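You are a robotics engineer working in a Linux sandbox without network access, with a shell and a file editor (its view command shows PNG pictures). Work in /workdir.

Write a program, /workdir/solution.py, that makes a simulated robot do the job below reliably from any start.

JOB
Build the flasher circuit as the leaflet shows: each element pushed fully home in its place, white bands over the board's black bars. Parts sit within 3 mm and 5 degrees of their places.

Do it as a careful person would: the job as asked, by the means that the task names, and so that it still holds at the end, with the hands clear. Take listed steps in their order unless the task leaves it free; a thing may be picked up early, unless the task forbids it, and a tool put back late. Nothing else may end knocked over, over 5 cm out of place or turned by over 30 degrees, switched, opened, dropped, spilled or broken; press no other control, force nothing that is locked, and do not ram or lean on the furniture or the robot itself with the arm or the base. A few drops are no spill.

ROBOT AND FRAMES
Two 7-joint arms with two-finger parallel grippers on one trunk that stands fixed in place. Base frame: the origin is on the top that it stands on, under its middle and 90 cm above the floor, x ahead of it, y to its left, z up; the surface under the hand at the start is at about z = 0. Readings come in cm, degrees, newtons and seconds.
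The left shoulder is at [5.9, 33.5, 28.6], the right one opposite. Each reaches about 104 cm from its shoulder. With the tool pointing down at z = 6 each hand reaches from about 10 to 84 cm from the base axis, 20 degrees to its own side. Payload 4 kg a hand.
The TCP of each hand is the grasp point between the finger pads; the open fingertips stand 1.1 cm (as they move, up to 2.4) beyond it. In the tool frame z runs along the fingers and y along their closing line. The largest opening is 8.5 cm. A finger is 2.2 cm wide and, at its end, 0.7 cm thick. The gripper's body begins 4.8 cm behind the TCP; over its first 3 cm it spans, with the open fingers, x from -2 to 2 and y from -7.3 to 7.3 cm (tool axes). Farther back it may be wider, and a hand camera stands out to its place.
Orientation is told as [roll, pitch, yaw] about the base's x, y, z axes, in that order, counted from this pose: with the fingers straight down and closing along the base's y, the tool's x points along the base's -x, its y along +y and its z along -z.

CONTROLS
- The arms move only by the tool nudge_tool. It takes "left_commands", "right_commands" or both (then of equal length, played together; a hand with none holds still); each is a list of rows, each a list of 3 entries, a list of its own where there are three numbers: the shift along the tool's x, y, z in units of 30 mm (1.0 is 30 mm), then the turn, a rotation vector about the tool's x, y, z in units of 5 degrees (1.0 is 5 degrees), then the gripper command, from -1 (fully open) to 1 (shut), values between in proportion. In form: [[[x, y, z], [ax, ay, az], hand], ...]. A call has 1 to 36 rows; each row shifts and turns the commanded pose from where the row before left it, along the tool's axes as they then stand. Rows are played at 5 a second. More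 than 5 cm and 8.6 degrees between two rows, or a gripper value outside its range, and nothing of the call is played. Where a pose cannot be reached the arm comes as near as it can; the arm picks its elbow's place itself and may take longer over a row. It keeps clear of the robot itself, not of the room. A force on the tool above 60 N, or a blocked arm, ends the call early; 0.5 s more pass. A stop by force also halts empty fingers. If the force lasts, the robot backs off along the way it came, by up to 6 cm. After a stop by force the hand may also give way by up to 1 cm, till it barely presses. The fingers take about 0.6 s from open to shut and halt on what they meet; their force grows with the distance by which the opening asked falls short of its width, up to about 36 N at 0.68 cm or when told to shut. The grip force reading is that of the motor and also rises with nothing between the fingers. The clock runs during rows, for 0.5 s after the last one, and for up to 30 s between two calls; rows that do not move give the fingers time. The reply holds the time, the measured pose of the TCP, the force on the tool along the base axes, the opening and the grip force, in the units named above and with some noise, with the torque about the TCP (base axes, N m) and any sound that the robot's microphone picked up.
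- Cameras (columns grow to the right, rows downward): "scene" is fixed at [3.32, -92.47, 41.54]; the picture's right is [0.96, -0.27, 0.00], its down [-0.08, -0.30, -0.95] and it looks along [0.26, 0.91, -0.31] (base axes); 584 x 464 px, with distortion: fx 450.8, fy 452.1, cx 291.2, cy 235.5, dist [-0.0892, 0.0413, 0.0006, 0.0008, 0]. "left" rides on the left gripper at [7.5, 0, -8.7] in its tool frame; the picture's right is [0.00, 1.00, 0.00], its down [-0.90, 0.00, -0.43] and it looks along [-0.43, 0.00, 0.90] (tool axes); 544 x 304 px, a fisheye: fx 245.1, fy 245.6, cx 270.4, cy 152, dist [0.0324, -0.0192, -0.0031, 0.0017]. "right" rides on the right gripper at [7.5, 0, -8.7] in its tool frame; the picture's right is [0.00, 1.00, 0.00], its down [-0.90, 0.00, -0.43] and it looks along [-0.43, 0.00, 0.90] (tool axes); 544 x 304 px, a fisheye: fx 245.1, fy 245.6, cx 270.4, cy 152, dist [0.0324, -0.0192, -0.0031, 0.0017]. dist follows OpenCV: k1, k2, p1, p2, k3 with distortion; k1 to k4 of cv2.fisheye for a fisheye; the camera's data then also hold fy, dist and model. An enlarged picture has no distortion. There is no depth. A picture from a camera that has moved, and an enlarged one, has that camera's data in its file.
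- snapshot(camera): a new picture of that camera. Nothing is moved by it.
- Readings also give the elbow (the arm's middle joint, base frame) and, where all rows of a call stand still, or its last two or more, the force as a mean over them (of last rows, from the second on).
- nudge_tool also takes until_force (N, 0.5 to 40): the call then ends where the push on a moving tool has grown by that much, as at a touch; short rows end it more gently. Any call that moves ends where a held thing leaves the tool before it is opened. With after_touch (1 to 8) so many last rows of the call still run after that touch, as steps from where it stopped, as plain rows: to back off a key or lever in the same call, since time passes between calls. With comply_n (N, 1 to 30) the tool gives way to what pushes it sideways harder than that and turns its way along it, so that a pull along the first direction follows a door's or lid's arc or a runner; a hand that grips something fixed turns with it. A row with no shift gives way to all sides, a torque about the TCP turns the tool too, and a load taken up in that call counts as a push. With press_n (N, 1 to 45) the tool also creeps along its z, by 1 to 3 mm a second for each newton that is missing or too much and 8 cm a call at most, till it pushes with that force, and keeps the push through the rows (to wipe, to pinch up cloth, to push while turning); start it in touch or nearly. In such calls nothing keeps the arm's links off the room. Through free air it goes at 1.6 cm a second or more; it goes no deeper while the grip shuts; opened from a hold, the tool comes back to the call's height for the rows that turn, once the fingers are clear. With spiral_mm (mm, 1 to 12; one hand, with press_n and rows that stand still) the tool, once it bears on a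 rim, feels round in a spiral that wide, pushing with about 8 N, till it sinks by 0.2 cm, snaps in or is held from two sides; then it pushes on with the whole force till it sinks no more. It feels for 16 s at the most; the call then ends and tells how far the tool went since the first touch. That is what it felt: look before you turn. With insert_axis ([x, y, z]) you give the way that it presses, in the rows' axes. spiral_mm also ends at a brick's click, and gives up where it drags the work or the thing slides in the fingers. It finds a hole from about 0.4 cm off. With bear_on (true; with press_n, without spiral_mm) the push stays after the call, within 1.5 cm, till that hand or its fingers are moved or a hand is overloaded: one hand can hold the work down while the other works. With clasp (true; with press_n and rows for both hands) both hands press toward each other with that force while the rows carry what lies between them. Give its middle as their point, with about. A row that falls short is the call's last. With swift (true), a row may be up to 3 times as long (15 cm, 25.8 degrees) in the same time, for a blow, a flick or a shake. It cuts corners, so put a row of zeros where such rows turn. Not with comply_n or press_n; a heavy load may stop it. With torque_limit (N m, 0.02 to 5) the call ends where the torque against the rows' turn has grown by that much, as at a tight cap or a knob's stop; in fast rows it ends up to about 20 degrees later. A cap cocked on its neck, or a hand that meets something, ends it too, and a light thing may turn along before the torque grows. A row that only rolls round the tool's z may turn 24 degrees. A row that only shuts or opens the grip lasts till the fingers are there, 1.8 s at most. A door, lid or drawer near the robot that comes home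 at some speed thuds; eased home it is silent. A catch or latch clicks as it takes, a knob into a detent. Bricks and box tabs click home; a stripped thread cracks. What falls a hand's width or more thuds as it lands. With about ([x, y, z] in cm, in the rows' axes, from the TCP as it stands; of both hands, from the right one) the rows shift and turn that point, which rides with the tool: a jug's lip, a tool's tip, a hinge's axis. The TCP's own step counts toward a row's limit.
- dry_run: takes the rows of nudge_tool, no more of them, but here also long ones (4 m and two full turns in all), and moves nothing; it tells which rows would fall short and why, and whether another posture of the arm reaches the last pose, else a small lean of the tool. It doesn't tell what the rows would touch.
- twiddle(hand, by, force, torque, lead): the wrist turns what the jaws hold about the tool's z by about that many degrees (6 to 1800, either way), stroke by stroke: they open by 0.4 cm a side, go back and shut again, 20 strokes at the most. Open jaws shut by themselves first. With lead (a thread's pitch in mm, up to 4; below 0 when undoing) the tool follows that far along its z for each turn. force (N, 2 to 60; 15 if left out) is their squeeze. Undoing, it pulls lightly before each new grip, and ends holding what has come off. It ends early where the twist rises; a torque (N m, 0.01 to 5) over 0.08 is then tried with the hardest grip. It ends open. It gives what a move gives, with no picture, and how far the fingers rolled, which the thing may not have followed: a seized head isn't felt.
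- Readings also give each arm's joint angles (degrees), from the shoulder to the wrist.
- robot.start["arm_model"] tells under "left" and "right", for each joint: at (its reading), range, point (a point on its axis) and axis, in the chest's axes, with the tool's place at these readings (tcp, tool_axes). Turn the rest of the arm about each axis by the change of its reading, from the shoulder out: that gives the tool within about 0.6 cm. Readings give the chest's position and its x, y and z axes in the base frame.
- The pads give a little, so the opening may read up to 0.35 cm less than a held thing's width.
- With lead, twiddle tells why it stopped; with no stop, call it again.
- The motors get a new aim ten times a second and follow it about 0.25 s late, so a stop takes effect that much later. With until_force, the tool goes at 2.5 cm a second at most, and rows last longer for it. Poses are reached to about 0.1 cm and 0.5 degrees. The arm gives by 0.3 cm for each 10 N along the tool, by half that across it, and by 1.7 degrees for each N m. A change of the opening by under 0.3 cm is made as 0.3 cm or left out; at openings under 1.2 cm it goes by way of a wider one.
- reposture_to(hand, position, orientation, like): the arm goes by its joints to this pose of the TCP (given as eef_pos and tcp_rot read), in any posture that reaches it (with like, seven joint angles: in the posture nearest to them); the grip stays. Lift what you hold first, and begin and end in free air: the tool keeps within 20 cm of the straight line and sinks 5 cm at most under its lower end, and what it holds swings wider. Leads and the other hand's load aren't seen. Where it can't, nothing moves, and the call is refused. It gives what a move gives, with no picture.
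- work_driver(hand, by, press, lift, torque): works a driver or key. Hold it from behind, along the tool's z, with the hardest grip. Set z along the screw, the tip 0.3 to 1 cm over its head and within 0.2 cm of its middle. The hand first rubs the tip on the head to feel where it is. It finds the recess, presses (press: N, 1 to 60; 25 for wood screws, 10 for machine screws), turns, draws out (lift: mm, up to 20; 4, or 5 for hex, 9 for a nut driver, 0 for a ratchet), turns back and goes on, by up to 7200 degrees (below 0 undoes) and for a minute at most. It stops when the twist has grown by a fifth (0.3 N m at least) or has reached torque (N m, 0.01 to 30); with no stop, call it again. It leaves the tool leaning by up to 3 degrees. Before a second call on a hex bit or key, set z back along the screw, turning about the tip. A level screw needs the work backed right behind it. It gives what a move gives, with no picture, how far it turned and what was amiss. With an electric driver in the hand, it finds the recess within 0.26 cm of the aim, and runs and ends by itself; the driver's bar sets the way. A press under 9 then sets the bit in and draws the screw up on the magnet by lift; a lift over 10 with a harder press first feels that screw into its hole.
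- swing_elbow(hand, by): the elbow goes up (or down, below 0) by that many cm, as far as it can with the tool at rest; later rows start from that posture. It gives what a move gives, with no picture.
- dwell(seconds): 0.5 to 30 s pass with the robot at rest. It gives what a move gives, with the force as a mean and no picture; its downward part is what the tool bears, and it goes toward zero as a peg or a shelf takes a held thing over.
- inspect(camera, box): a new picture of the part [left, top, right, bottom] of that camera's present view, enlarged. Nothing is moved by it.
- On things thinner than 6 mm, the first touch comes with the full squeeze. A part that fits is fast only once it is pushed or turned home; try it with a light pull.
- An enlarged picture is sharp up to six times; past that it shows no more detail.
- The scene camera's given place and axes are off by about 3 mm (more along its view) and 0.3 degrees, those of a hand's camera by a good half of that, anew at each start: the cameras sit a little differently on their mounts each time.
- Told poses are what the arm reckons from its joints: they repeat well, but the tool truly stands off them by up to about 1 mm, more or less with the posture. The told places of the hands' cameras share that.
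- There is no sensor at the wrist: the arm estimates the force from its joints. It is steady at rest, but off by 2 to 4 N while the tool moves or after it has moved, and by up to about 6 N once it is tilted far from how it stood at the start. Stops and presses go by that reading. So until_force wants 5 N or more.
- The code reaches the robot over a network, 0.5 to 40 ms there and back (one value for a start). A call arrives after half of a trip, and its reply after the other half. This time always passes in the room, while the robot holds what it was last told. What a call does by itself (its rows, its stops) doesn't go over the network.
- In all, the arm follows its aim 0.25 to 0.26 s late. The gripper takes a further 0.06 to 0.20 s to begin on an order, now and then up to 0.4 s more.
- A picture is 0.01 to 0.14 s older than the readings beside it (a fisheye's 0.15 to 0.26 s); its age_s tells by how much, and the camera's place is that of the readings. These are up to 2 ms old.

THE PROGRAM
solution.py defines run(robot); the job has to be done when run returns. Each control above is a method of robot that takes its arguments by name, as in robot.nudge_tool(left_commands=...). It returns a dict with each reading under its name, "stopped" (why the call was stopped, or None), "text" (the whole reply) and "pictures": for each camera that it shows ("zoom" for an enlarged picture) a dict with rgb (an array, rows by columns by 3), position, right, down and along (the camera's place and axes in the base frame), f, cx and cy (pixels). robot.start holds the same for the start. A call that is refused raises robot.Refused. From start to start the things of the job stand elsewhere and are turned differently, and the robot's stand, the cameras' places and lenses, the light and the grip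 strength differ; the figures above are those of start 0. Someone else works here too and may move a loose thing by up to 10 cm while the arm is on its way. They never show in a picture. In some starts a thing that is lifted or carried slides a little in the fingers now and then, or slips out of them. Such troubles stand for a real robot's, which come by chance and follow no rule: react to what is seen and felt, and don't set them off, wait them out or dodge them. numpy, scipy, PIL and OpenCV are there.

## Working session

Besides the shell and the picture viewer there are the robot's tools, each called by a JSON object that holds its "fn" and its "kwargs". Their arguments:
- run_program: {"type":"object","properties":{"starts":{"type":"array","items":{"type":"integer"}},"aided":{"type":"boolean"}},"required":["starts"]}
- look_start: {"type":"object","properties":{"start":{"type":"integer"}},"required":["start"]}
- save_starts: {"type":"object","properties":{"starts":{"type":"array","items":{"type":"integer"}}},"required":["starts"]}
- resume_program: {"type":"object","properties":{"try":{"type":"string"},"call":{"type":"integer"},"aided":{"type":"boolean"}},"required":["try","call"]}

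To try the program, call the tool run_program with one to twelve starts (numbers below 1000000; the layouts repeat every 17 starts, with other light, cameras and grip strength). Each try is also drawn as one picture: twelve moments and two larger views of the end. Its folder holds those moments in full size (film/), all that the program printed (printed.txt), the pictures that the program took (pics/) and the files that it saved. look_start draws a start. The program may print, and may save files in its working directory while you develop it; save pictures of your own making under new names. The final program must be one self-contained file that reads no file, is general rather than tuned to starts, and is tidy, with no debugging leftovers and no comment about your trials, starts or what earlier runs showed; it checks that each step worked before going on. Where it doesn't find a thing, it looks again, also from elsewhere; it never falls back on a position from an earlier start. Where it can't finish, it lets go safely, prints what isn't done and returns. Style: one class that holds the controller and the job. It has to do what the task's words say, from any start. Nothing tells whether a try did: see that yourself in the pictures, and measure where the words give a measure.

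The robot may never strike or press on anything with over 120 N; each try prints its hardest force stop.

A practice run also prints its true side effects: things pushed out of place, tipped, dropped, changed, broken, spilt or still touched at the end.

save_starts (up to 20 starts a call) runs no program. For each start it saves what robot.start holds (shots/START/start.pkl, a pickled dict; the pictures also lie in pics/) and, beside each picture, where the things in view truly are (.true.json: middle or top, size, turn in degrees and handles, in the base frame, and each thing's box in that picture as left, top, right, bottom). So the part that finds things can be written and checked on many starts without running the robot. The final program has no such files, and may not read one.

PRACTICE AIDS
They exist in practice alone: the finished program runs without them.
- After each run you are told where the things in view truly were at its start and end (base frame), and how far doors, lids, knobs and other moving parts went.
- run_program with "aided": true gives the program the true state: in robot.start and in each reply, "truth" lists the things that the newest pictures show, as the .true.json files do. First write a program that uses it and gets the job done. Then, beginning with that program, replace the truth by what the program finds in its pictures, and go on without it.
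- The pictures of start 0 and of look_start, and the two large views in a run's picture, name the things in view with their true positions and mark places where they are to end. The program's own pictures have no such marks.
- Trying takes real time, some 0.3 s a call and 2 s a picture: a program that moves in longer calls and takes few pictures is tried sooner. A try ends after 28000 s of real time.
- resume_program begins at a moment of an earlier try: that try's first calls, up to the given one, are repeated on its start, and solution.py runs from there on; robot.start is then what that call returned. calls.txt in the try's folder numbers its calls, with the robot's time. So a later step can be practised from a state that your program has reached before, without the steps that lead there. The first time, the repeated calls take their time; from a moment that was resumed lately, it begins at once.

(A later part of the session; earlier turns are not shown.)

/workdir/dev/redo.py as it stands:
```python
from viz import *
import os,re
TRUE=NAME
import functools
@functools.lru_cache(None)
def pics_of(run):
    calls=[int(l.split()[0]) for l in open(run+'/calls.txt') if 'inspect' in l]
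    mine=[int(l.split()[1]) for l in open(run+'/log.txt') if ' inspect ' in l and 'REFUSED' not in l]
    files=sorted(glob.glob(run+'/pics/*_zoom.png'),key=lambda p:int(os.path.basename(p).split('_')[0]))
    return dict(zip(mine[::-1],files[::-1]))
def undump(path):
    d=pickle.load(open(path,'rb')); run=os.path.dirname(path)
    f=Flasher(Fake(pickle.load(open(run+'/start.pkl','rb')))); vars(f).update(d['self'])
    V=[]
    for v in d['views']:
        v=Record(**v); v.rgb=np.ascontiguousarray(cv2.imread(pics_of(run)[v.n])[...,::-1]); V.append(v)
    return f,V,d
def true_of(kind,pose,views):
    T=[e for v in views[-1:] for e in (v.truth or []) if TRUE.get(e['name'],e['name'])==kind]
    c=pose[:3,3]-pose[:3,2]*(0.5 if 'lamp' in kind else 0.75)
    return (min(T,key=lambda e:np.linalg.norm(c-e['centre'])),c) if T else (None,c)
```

```bash
cd /workdir/dev && ls && cat p1_arm.py
```

```text
__pycache__
boardmeas.py
build.sh
dbg.py
e1.py
e2.py
e3.py
e4.py
ed.py
exp1.py
exp2.py
exp3.py
final.sh
final_020.py
final_021.py
final_022.py
ikpred.py
kin.py
load.py
main.py
main_013.py
main_019.py
meas.py
mini.py
mk.sh
mont.py
mosaic.py
p0_head.py
p1_arm.py
p2_board.py
p3_colour.py
p4_fit.py
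p5_scene.py
p6_grasp.py
p7_job.py
redo.py
show.sh
sum.sh
t1.py
t10.py
t11.py
t12.py
t13.py
t14.py
t15.py
t16.py
t17.py
t18.py
t19.py
t2.py
t20.py
t21.py
t22.py
t23.py
t24.py
t25.py
t26.py
t27.py
t28.py
t3.py
t30.py
t31.py
t32.py
t33.py
t34.py
t35.py
t36.py
t37.py
t4.py
t5.py
t6.py
t7.py
t8.py
t9.py
v1.py
viz.py
wrap.py

    # ---- readings and kinematics ----

    def tool(self, hand):
        rotation = Rotation.from_euler("xyz", self.state[hand + "_tcp_rot"], degrees=True).as_matrix()
        return pose_of(rotation @ DOWN, self.state[hand + "_eef_pos"])

    def joints(self, hand):
        return np.radians(self.state[hand + "_joint angles"])

    def gap(self, hand):
        return self.state[hand + "_finger_gap"]

    def force(self, hand):
        return np.array(self.state[hand + "_wrist_force"])

    def holding(self, hand):
        """Whether the fingers are still as far apart as the element in them is wide."""
        return self.held[hand] is not None and -0.55 < self.gap(hand) - self.held[hand].width < 0.3

    def read_arm(self, hand):
        """An arm's joints and tool in the base frame, as the robot tells them at the start."""
        model = self.state["arm_model"][hand]
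        chest = pose_of(np.transpose(self.state["chest axes"]), self.state["chest position"])
        axes = unit(np.array(model["axis"]) @ chest[:3, :3].T)
        cross = np.cross(np.eye(3), axes[:, None])
        tool = pose_of(Rotation.from_matrix(np.transpose(model["tool_axes"])).as_matrix(), model["tcp"])
        low, high = np.radians(model["range"]).T
        return Record(at=np.radians(model["at"]), points=carry(chest, np.array(model["point"])), axes=axes,
                      cross=cross, square=cross @ cross, tool=chest @ tool, low=low, high=high)

    def forward(self, hand, angles):
        """Tool poses, joint places and joint axes for a stack of postures."""
        arm = self.arm[hand]
        change = (np.atleast_2d(angles) - arm.at)[..., None, None]
        turns = np.eye(3) + np.sin(change) * arm.cross + (1 - np.cos(change)) * arm.square
        rotation, offset = np.eye(3), np.zeros((len(turns), 3))
        points, axes = np.empty((2, len(turns), 7, 3))
        for joint in range(7):
            points[:, joint], axes[:, joint] = rotation @ arm.points[joint] + offset, rotation @ arm.axes[joint]
            rotation = rotation @ turns[:, joint]
            offset = points[:, joint] - rotation @ arm.points[joint]
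        return pose_of(rotation, offset) @ arm.tool, points, axes

    def reach(self, hand, goals, angles, rounds, spare=None):
        """Postures that reach the goals by the least joint motion, and by how much each still misses."""
        arm, angles = self.arm[hand], np.atleast_2d(angles)
        for index in range(rounds + 1):
            tools, points, axes = self.forward(hand, angles)
            spin = Rotation.from_matrix(goals[..., :3, :3] @ np.swapaxes(tools[:, :3, :3], 1, 2)).as_rotvec()
            error = np.hstack([(goals[..., :3, 3] - tools[:, :3, 3]) / 30, spin])
            if index == rounds or np.abs(error).max() < 1e-3:
                break
            lever = np.concatenate([np.cross(axes, tools[:, None, :3, 3] - points) / 30, axes], 2)
            normal = np.swapaxes(lever, 1, 2) @ lever + 1e-3 * np.eye(6)
            step = (lever @ np.linalg.solve(normal, error[..., None]))[..., 0]
            angles = angles + step * np.minimum(1, 0.5 / (np.abs(step).max(1, keepdims=True) + 1e-9))
            if spare is not None:
                angles = np.clip(angles, arm.low + spare, arm.high - spare)
        return angles, length(error)

    def spare(self, hand, angles):
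        """How far each joint is from the nearer of its ends."""
        return np.minimum(angles - self.arm[hand].low, self.arm[hand].high - angles)

    def follow(self, hand, angles, poses):
        """The postures through which rows along these poses take the arm, and whether it can keep to them."""
        angles = np.atleast_2d(angles)
        track, fine = [], np.ones(len(angles), bool)
        for pose in poses:
            moved, miss = self.reach(hand, pose, angles, 3)
            fine &= (miss < 4e-3) & (np.abs(moved - angles).max(1) < 0.4) & (self.spare(hand, moved).min(1) > 0.05)
            angles = moved
            track.append(moved)
        return np.stack(track, 1), fine

    # ---- the robot's shape and the room ----

    @staticmethod
    def tip(gap):
        """How far the fingertips stand beyond the TCP."""
        return np.interp(gap, [0, 1.7, 2.5, 3.6, 4.7, 6.4, 8.5], [2.38, 2.4, 2.37, 2.28, 2.14, 1.8, 1.12])

    def hand_boxes(self, gap):
        """The gripper in its tool frame: both pads first, then the rest of the fingers, the body and camera."""
        tip, inner, frame = self.tip(gap), gap / 2, np.eye(4)
        finger = [(1.1, 0.0, 0.73, 3.75, 0.0), (0.8, 0.7, 1.35, 3.9, 0.68), (0.8, 1.3, 1.9, 3.9, 2.0),
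                  (1.5, 0.0, 3.1, 5.4, 3.7), (1.9, -0.3, 3.1 + (3.9 - inner) / 2, 7.3, 5.4)]
        boxes = [block(frame, (-wide, side * (inner + near), tip - back), (wide, side * (inner + far), tip - front))
                 for wide, near, far, back, front in finger for side in (-1, 1)]
        return boxes + [block(frame, low, high) for low, high in (
            ((-2, -7, -9), (2, 7, -4.8)), ((-3.8, -3.8, -14.5), (3.8, 3.8, -7.8)),
            ((-5.6, -2.2, -10.5), (-2, 2.2, -6.5)), ((6.0, -2.2, -12), (10, 2.2, -8.3)))]

    def hand_points(self, gap):
        """Points over the gripper's outside, close together on the fingers."""
        gap = round(gap, 1)
        if gap not in self.outlines:
            points = []
            for index, (pose, half) in enumerate(self.hand_boxes(gap)):
                counts = np.ceil(2 * half / (0.4 if index < 4 else 0.8 if index < 8 else 1.8)).astype(int) + 1
                grid = np.stack(np.meshgrid(*(np.linspace(-1, 1, n) for n in counts)), -1).reshape(-1, 3)
                outside = (np.abs(grid[:, :2]).max(1) == 1) | (grid[:, 2] == 1)
                points.append(carry(pose, grid[outside] * half))
            self.outlines[gap] = np.vstack(points)
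        return self.outlines[gap]

    def hand_clearance(self, tool, gap, boxes, fingers_only=False):
        """How far the gripper keeps from some boxes."""
        points = self.hand_points(gap)
        return distance_to(boxes, carry(tool, points[points[:, 2] > -2.0] if fingers_only else points)).min()

    def spheres(self, hand, angles, gap=None):
        """Balls that cover the arm (the first twelve), the hand and what it holds: middles and radii."""
        tools, points, _ = self.forward(hand, angles)
        gap = self.gap(hand) if gap is None else gap
        links = [(1, 3, 0.3, 5.5), (1, 3, 0.55, 5.5), (1, 3, 0.8, 6.0), (1, 3, 1.0, 7.0), (3, 5, 0.25, 6.0),
                 (3, 5, 0.5, 5.0), (3, 5, 0.75, 5.0), (3, 5, 1.0, 5.8), (5, 6, 0.35, 4.8), (5, 6, 0.7, 4.4)]
        middles = np.stack([points[:, a] + share * (points[:, b] - points[:, a]) for a, b, share, _ in links], 1)
        balls = [(5.0, -2.2, -16.0, 3.5), (5.0, 2.2, -16.0, 3.5), (0, 0, -14.5, 4.4), (0, 0, -9.5, 4.2),
                 (8.0, 0, -10.0, 2.8), (-4.0, 0, -8.7, 2.8), (0, 0, -6.3, 2.6)]
        for side in (-1, 1):
            inner, tip = side * gap / 2, self.tip(gap)
            balls += [(0, side * 4.9, -6.6, 2.6), (0, inner + side * 1.6, tip - 4.8, 2.1),
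                      (0, inner + side * 0.7, tip - 2.6, 1.4), (0, inner + side * 0.5, tip - 0.9, 1.3)]
        part = self.held[hand]
        if part is not None:
            balls += [(*carry(part.in_hand, np.array([[0, 0, -0.5]]))[0], 2.6 + 0.5 * (part.kind == "transistor"))]
        balls = np.array(balls)
        return np.concatenate([middles, carry(tools, balls[:, :3])], 1), np.r_[[link[3] for link in links], balls[:, 3]]

    @staticmethod
    def part_boxes(kind, pose):
        """An element's body, then its pins."""
        half = HALF[kind]
        return [(pose, half)] + [(pose @ shift(x, y, -half[2] - PIN_LENGTH / 2),
                                  np.array([PIN_RADIUS, PIN_RADIUS, PIN_LENGTH / 2])) for x, y in PINS[kind]]

    def robot_boxes(self):
        """The robot's mast and the columns that its arms stand on."""
        boxes = [block(np.eye(4), (-10, -4.6, 0), (5.2, 4.6, 10.5)),
                 block(turn(y=-0.1), (-6, -2.8, 0), (2.5, 2.8, 120))]
        for hand, spin in itertools.product(HANDS, np.arange(4) * np.pi / 4):
            boxes.append(block(shift(*self.arm[hand].points[0, :2]) @ turn(z=spin), (-4.8, -2, 0), (4.8, 2, 22)))
        return boxes

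    def board_box(self):
        return block(self.board, BOARD * (-0.5, -0.5, -1), BOARD * (0.5, 0.5, 0))

    def room(self):
        """What stands still, the table first. Until it has been looked at, the table counts as laden."""
        frame = np.eye(4)
        boxes = [block(frame, (-99, -199, -9), (199, 199, 0)), block(frame, (-99, self.wall, 0), (199, 199, 199)),
                 block(frame, (-99, -199, 0), (-9, 199, 199))] + self.robot_boxes()
        if self.fixtures is None:
            return boxes + [block(frame, (x, -199, 0), (199, 199, z)) for x, z in ((12, 9), (58, 27), (66, 199))]
        return boxes + [self.board_box()] + self.fixtures

    def obstacles(self, near=None, within=20.0, without=None):
        """The room and the elements that lie in it, or those of them that come near a point."""
        boxes = self.room()
        for part in self.parts:
            if part is not without:
                boxes += self.part_boxes(part.kind, part.pose)
        return boxes if near is None else [box for box in boxes if distance_to([box], near) < within]

    def clearance(self, hand, angles, arm_only=False):
        """For each posture, how far the arm keeps from the room, from itself and from the other arm.

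        With the wrist's roll near its end the arm may swing its elbow, which is then given more room.
        """
        angles = np.atleast_2d(angles)
        middles, radii = self.spheres(hand, angles)
        boxes = self.room() + [(pose @ shift(z=-0.6), half + (0, 0, 0.9)) for pose, half in self.bodies()]
        count = 12 if arm_only else len(radii)
        swing = 18 * np.maximum(0.3 - self.spare(hand, angles)[:, 6:], 0) * (np.abs(np.arange(count) - 3) < 3)
        clear = (distance_to(boxes, middles[:, :count]) - radii[:count] - swing).min(1)
        own = np.concatenate([middles[:, :3], self.arm[hand].points[[1]] - [[0, 0, 0], [0, 0, 8]]
                              + np.zeros((len(angles), 1, 1))], 1)
        clear = np.minimum(clear, (length(middles[:, 7:, None] - own[:, None]) - radii[7:, None] - 5.5).min((1, 2)))
        others, sizes = self.spheres(OTHER[hand], self.joints(OTHER[hand]))
        apart = length(middles[:, :, None] - others[:, None]) - radii[:, None] - sizes
        if arm_only:
            apart[:, 12:, 12:] = 99.0
        shoulder = self.arm[OTHER[hand]].points[1] - [[0, 0, 0], [0, 0, 8]]
        beside = length(middles[:, :, None] - shoulder) - radii[:, None] - 6.5
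        return np.minimum(clear, np.minimum(apart.min((1, 2)), beside.min((1, 2))))

    # ---- moving ----

    def play(self, hand, poses, rest=0, **options):
        """Rows through the poses, then some that stand still. Tells whether the call ran to its end."""
        rows, last = [], self.aim[hand]
        for pose in poses:
            for step in between(last, pose, 4.9, np.radians(8.5)):
                move = inverse(last) @ step
                spin = Rotation.from_matrix(move[:3, :3]).as_rotvec(degrees=True)
                rows.append([(move[:3, 3] / 3).tolist(), (spin / 5).tolist(), self.grip[hand]])
                last = step
        rows += [[[0, 0, 0], [0, 0, 0], self.grip[hand]]] * rest
        for first in range(0, len(rows), 36):
            self.state = self.robot.nudge_tool(**{hand + "_commands": rows[first:first + 36]}, **options)
            self.snaps += "snap" in self.state["text"]
            if self.state["stopped"]:
                break
        miss = inverse(last) @ self.tool(hand)
        astray = 0.0 if length(self.force(hand)) > 12 else max(length(miss[:3, 3]), 15 * angle_of(miss))
        self.aim[hand] = self.tool(hand) if self.state["stopped"] or astray > 0.45 else last
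        return not self.state["stopped"] and astray < 1.0

    def line(self, hand, goal, step=4.5, **options):
        return self.play(hand, between(self.aim[hand], goal, step), **options)

    def settle(self, hand, goal, within=0.04, rounds=3):
        """Small corrections until the measured pose is the goal."""
        for _ in range(rounds):
            miss = inverse(self.tool(hand)) @ goal
            if length(miss[:3, 3]) < within and angle_of(miss) < 0.005:
                break
            self.play(hand, [self.aim[hand] @ miss], rest=1)

    def set_gap(self, hand, gap):
        """Opens the fingers to a width; a width of zero shuts them on whatever is there."""
        self.grip[hand] = float(np.clip(1 - gap / 4.25, -1, 1))
        self.play(hand, [], rest=1)
        if gap > 0 and abs(self.gap(hand) - gap) > 0.35:
            self.play(hand, [], rest=3)

    def repose(self, hand, angles):
        """One move by the joints."""
        goal = self.forward(hand, angles)[0][0]
        with warnings.catch_warnings():
            warnings.simplefilter("ignore")
            orientation = Rotation.from_matrix(goal[:3, :3] @ DOWN).as_euler("xyz", degrees=True)
        try:
            self.state = self.robot.reposture_to(hand=hand, position=goal[:3, 3].tolist(),
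                                                 orientation=orientation.tolist(), like=np.degrees(angles).tolist())
        except self.robot.Refused:
            return False
        done = not self.state["stopped"] and length(self.tool(hand)[:3, 3] - goal[:3, 3]) < 1.0
        self.aim[hand] = goal if done else self.tool(hand)
        return done

    def strain(self, hand, angles):
        """How awkward each posture is: elbow swung aside, joints near their ends, far from where the arm is."""
        tight = np.minimum(self.spare(hand, angles) - (0.3, 0.3, 0.3, 0.3, 0.3, 0.3, 0.45), 0)
        odd = 0.8 * angles[:, 2] ** 2 + 3 * np.minimum(angles[:, 1] + 0.15, 0) ** 2
        odd += 4 * np.minimum(angles[:, 5] - 0.3, 0) ** 2 + 6 * (tight ** 2).sum(1)
        return odd + 0.35 * np.abs(angles - self.joints(hand)).max(1)

    def seeds(self, hand, count):
        """Postures from which to search: the present one, then common ones."""
        spread = self.random.normal(size=(count, 7)) * (0.6, 0.2, 0.5, 0.2, 0.6, 0.3, 0)
        common = np.radians([20, 25, 0, 95, 0, 65, 0]) + spread
        common[:, 6] = np.linspace(-2.4, 2.4, count)
        common[0] = self.joints(hand)
        return common

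    def postures(self, hand, goal, then=(), close=False, count=24):
        """Good postures at a goal from which rows along the poses in then can be played, the best first."""
        angles, miss = self.reach(hand, goal, self.seeds(hand, count), 25, spare=0.1)
        angles = angles[miss < 3e-3]
        if len(angles):
            clear = self.clearance(hand, angles, arm_only=close)
            cost = self.strain(hand, angles) + 0.3 * np.maximum(3 - clear, 0)
            angles = angles[np.argsort(cost)][clear[np.argsort(cost)] > 0.6]
        return angles[self.can_go_on(hand, angles, then)] if len(angles) else angles

    def can_go_on(self, hand, angles, then):
        """From which postures rows along some poses can be played with the arm clear."""
        if not len(then):
            return np.ones(len(angles), bool)
        track, fine = self.follow(hand, angles, then)
        clear = self.clearance(hand, track.reshape(-1, 7), arm_only=True).reshape(track.shape[:2])
        return fine & (clear.min(1) > 0.4)

    def passable(self, hand, track):
        """Whether postures along a way keep clear, or at its ends at least as clear as the ends themselves."""
        clear = self.clearance(hand, track.reshape(-1, 7)).reshape(track.shape[:-1])
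        ramp = np.linspace(0, 4, clear.shape[-1])
        needed = np.minimum(1.2, np.minimum(clear[..., :1] - 0.3 + ramp, clear[..., -1:] - 0.3 + ramp[::-1]))
        return (clear > needed).all(-1)

    def ways(self, hand, goal):
        """Ways by the joints to a posture, as lists of the postures at their bends."""
        start = self.joints(hand)
        steps = int(np.abs(goal - start).max() / 0.12) + 6
        if self.passable(hand, np.linspace(start, goal, steps)):
            yield [start, goal]
        arm = self.arm[hand]
        for spread in (0.2, 0.4, 0.7):
            share = self.random.uniform(0.2, 0.8, (40, 1))
            bends = start + share * (goal - start) + self.random.normal(size=(40, 7)) * spread
            bends[:, 1] -= spread / 2
            bends = np.clip(bends, arm.low + 0.15, arm.high - 0.15)
            bends = bends[self.clearance(hand, bends) > 2.5]
            for bend in bends[np.argsort(np.abs(bends - start).max(1) + np.abs(bends - goal).max(1))][:12]:
                if self.passable(hand, np.vstack([np.linspace(start, bend, steps), np.linspace(bend, goal, steps)])):
                    yield [start, bend, goal]

    def rows_for(self, hand, way, goal, then):
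        """Poses along a way, if rows through them leave the arm clear and in nearly the planned posture."""
        dense = np.vstack([np.linspace(a, b, 80) for a, b in zip(way, way[1:])])
        tools = self.forward(hand, dense)[0]
        moves = inverse(tools[:-1]) @ tools[1:]
        paces = np.maximum(length(moves[:, :3, 3]) / 4.2, angle_of(moves) / np.radians(7.5))
        gone = np.r_[0, np.cumsum(np.maximum(paces, np.abs(np.diff(dense, axis=0)).max(1) / 0.2))]
        marks = np.linspace(0, gone[-1], int(gone[-1]) + 2)[1:]
        poses = self.forward(hand, np.stack([np.interp(marks, gone, column) for column in dense.T], 1))[0]
        poses[-1] = goal
        track, fine = self.follow(hand, way[0], poses)
        end, steady = track[:, -1], fine[0] and self.spare(hand, track[0])[:, ::2].min() > 0.33
        if steady and self.strain(hand, end)[0] < self.strain(hand, way[-1][None])[0] + 0.5:
            if self.clearance(hand, end, arm_only=True)[0] > 0.6 and self.can_go_on(hand, end, then)[0]:
                if self.passable(hand, np.vstack([way[0], track[0]])):
                    return poses
        return None

    def travel(self, hand, goal, then=(), postures=None):
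        """Takes the tool through free air to a goal. Tells whether it got there, with whatever it carries."""
        if self.held[hand] is not None and not self.holding(hand):
            return False
        postures = self.postures(hand, goal, then) if postures is None else postures
        for angles in postures[:4]:
            for way in itertools.islice(self.ways(hand, angles), 2):
                poses = self.rows_for(hand, way, goal, then)
                if poses is not None:
                    self.play(hand, poses, rest=2)
                else:
                    all(self.repose(hand, stop) for a, b in zip(way, way[1:])
                        for stop in np.linspace(a, b, int(np.abs(b - a).max() / 1.6) + 2)[1:])
                if self.held[hand] is not None and not self.holding(hand):
                    return False
                if self.state["stopped"] or "leant" in self.state["text"]:
                    self.back_off(hand, way[0])
                    return False
                miss = inverse(goal) @ self.aim[hand]
                if length(miss[:3, 3]) < 3 and angle_of(miss) < 0.2:
                    if poses is not None and np.allclose(miss, np.eye(4), atol=1e-4) or self.line(hand, goal, rest=2):
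                        return self.held[hand] is None or self.holding(hand)
                if np.abs(self.joints(hand) - way[0]).max() > 0.02:
                    break
        return False

    def back_off(self, hand, start):
        """After meeting something, goes a little way back toward the posture that the move began in."""
        print("The %s arm met something and backs off." % hand)
        way = start - self.joints(hand)
        steps = self.joints(hand) + np.linspace(0, min(1.0, 0.3 / (np.abs(way).max() + 1e-6)), 5)[1:, None] * way
        self.play(hand, self.forward(hand, steps)[0])

    def park(self, hand):
        """Takes a hand to its own side, unless it is there already: high up if it is empty, else low."""
        spots = [(44, 0, 42, np.pi), (38, 6, 42, np.pi), (36, 1, 36, np.pi / 2)]
        if self.held[hand] is not None:
            spots = [(36, 4, 16, np.pi / 2), (40, 6, 20, np.pi), (36, 1, 26, np.pi / 2)]
        aside = 30 if self.fixtures is None else max(30, 37 + SIDE[hand] * self.board[1, 3])
        goals = [shift(x, SIDE[hand] * (aside - y), z) @ turn(z=spin) @ pose_of(DOWN) for x, y, z, spin in spots]
        if any(length(self.tool(hand)[:3, 3] - goal[:3, 3]) < 1 for goal in goals):
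            return True
        if any(self.travel(hand, goal) for goal in goals):
            return True
        if self.tool(hand)[2, 3] < 40:
            self.line(hand, shift(z=8) @ self.aim[hand], step=1.0, until_force=2 * TOUCH)
        return any(self.travel(hand, goal) for goal in goals)
```

```bash
cd /workdir/dev && cat final.sh build.sh mk.sh; cat t37.py; wc -l p*.py
```

```text
#!/bin/bash
cd /workdir/dev; ./build.sh; (cat main.py; printf '\n\ndef run(robot):\n    """Builds the circuit with the given robot."""\n    Flasher(robot).build()\n') > ../solution.py; python3 -m py_compile ../solution.py; rm -rf ../__pycache__
#!/bin/bash
cd /workdir/dev; cat p[0-9]_*.py | grep -v '^#GLOBALS' > main.py
#!/bin/bash
# usage: [DROPS=0.15] [LIMIT=2600] mk.sh [resume.pkl]
cd /workdir/dev; ./build.sh; (echo "import os; os.environ['OMP_NUM_THREADS']=os.environ['OPENBLAS_NUM_THREADS']='1'"; cat main.py wrap.py; echo "RESUME = '$1'; DROPS = ${DROPS:-0}; DRAGS = ${DRAGS:-0}; LIMIT = ${LIMIT:-2400}; CROSS = \"\"\"${CROSS}\"\"\"") > ../solution.py; python3 -m py_compile ../solution.py && python3 -m pyflakes ../solution.py 2>/dev/null | head
from redo import *
import re,sys
def state(run):
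    p=sorted(glob.glob(run+'/fill_*.pkl'))
    if not p or not os.path.exists(run+'/start.pkl'): return None
    return undump(p[0])[0]
dev=[]; low=[]; N=0
for run in sorted(glob.glob('/workdir/runs/0*_start*')):
    if int(os.path.basename(run)[:3]) not in eval(sys.argv[1]) or not os.path.exists(run+'/log.txt'): continue
    f=state(run)
    if f is None: continue
    fh=open(run+'/plays.pkl','rb')
    while True:
        try: n,hand,q0,a0,poses,q1=pickle.load(fh)
        except Exception: break
        N+=1
        track,fine=f.follow(hand,q0,poses); d=np.degrees(np.abs(track[0,-1]-q1).max())
        e=length(f.forward(hand,track[0,-1])[1][0,3]-f.forward(hand,q1)[1][0,3])
        if e>1.5: dev.append((os.path.basename(run),n,hand,len(poses),'elbow off %.1f'%e,np.degrees(track[0,-1]).round(),np.degrees(q1).round(),'min|q6| %.0f'%np.degrees(np.abs(track[0,:,5]).min()),'spare %.2f'%f.spare(hand,track[0]).min()))
    for l in open(run+'/log.txt'):
        m=re.match(r'  # (\d+) (nud|rep) (l|r) .*gap [\d.]+ \[(.*?)\]',l)
        if m:
            hand='left' if m.group(3)=='l' else 'right'; q=np.radians(np.array(m.group(4).split(),float)); mid,r=f.spheres(hand,q)
            c=(distance_to(f.room(),mid[0,:8])-r[:8]).min()
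            if c<0.3: low.append((os.path.basename(run),int(m.group(1)),hand,round(c,1),m.group(4)))
print(N,len(dev))
for x in dev: print(*x)
print()
for x in low: print(*x)
   205 p0_head.py
   365 p1_arm.py
   219 p2_board.py
    93 p3_colour.py
   237 p4_fit.py
   218 p5_scene.py
   414 p6_grasp.py
   279 p7_job.py
  2030 total
```

```bash
cd /workdir/dev && timeout 500 python3 t37.py "(30,31,32,33)" 2>&1 | tail -40
```

```text
3112 16
032_start51000 16 right 7 elbow off 1.5 [ 80. -42.  29. 119.  15. 101. -56.] [ 83. -43.  29. 120.  15. 101. -59.] min|q6| 75 spare 0.29
032_start51000 160 left 19 elbow off 1.6 [  75.   37.   33.   97.  -24.   53. -123.] [  78.   38.   38.   97.  -28.   54. -120.] min|q6| 41 spare 0.14
032_start51000 799 right 9 elbow off 4.6 [ -8.  21.   5. 133. -48.  44. 143.] [-25.  23. -17. 132. -39.  38. 133.] min|q6| 34 spare 0.21
032_start57 222 left 13 elbow off 3.3 [-8. 15. 25. 69. -6. 97. 31.] [-25.  15.  -0.  69.  -0.  97.  25.] min|q6| 69 spare 0.35
032_start57 572 left 11 elbow off 3.3 [-20.  39. -38. 132. -86.  36. -17.] [-25.  42. -46. 132. -86.  30. -18.] min|q6| 36 spare 0.22
032_start57 870 right 13 elbow off 2.8 [34. 10. 37. 76. -6. 96.  2.] [12.  9.  9. 76. -1. 95. -3.] min|q6| 61 spare 0.37
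032_start57 912 left 2 elbow off 1.7 [ 24.  18.  13. 136.  -8.  27.  -5.] [ 22.  20.  11. 136.  -9.  25.  -4.] min|q6| 22 spare 0.13
032_start620002 559 left 15 elbow off 1.6 [  23.   15.  -22.  130.    7.   27. -140.] [  31.   14.  -13.  130.    1.   27. -133.] min|q6| 27 spare 0.26
032_start620002 636 right 2 elbow off 1.8 [ 73.  35.  10. 104.   7.  37. 110.] [ 72.  38.   9. 104.   7.  34. 110.] min|q6| 34 spare 0.70
033_start13 169 right 2 elbow off 2.5 [ 22.  37.  22. 142. -92.  73.  87.] [ 16.  37.  15. 142. -93.  68.  87.] min|q6| 73 spare 0.05
033_start13 316 right 16 elbow off 1.6 [ -9.  33. -39. 136. -94.  21. -21.] [ -6.  32. -35. 136. -93.  24. -22.] min|q6| 21 spare 0.16
033_start13 898 left 2 elbow off 1.6 [ 51.  20.   8. 130.  -7.  30. 142.] [ 50.  23.   7. 130.  -7.  28. 143.] min|q6| 26 spare 0.24
033_start13 911 right 13 elbow off 3.1 [15. 10. 30. 76. -5. 96. 14.] [-9. 10. -1. 75.  0. 95.  8.] min|q6| 38 spare 0.37
033_start49 224 left 19 elbow off 9.1 [  6.  39.   2. 134.  88. -68.  -7.] [-13.  42. -24. 134.  89. -51.  -6.] min|q6| 2 spare 0.15
033_start49 937 right 16 elbow off 2.6 [-1. 11. 19. 74. -4. 96. 20.] [-19.  11.  -4.  73.   1.  95.  15.] min|q6| 38 spare 0.36
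033_start888009 633 right 2 elbow off 1.7 [ 34.  32.   8. 122. -54.  28. -68.] [ 38.  32.  14. 122. -58.  30. -65.] min|q6| 28 spare 0.41

032_start51000 206 left -0.2   40  -15  -24  131    1   64 -154
032_start51000 207 left -0.2   40  -15  -24  131    1   64 -154
032_start620002 850 left 0.3 -33  45   9 102   2  78  10
032_start620002 851 left 0.3 -33  45   9 102   2  78  10
033_start49 233 left -2.6 -24  36 -20 133 107 -59 -17
033_start888009 8 right 0.2  96  43  52  96 -35  56 -33
```

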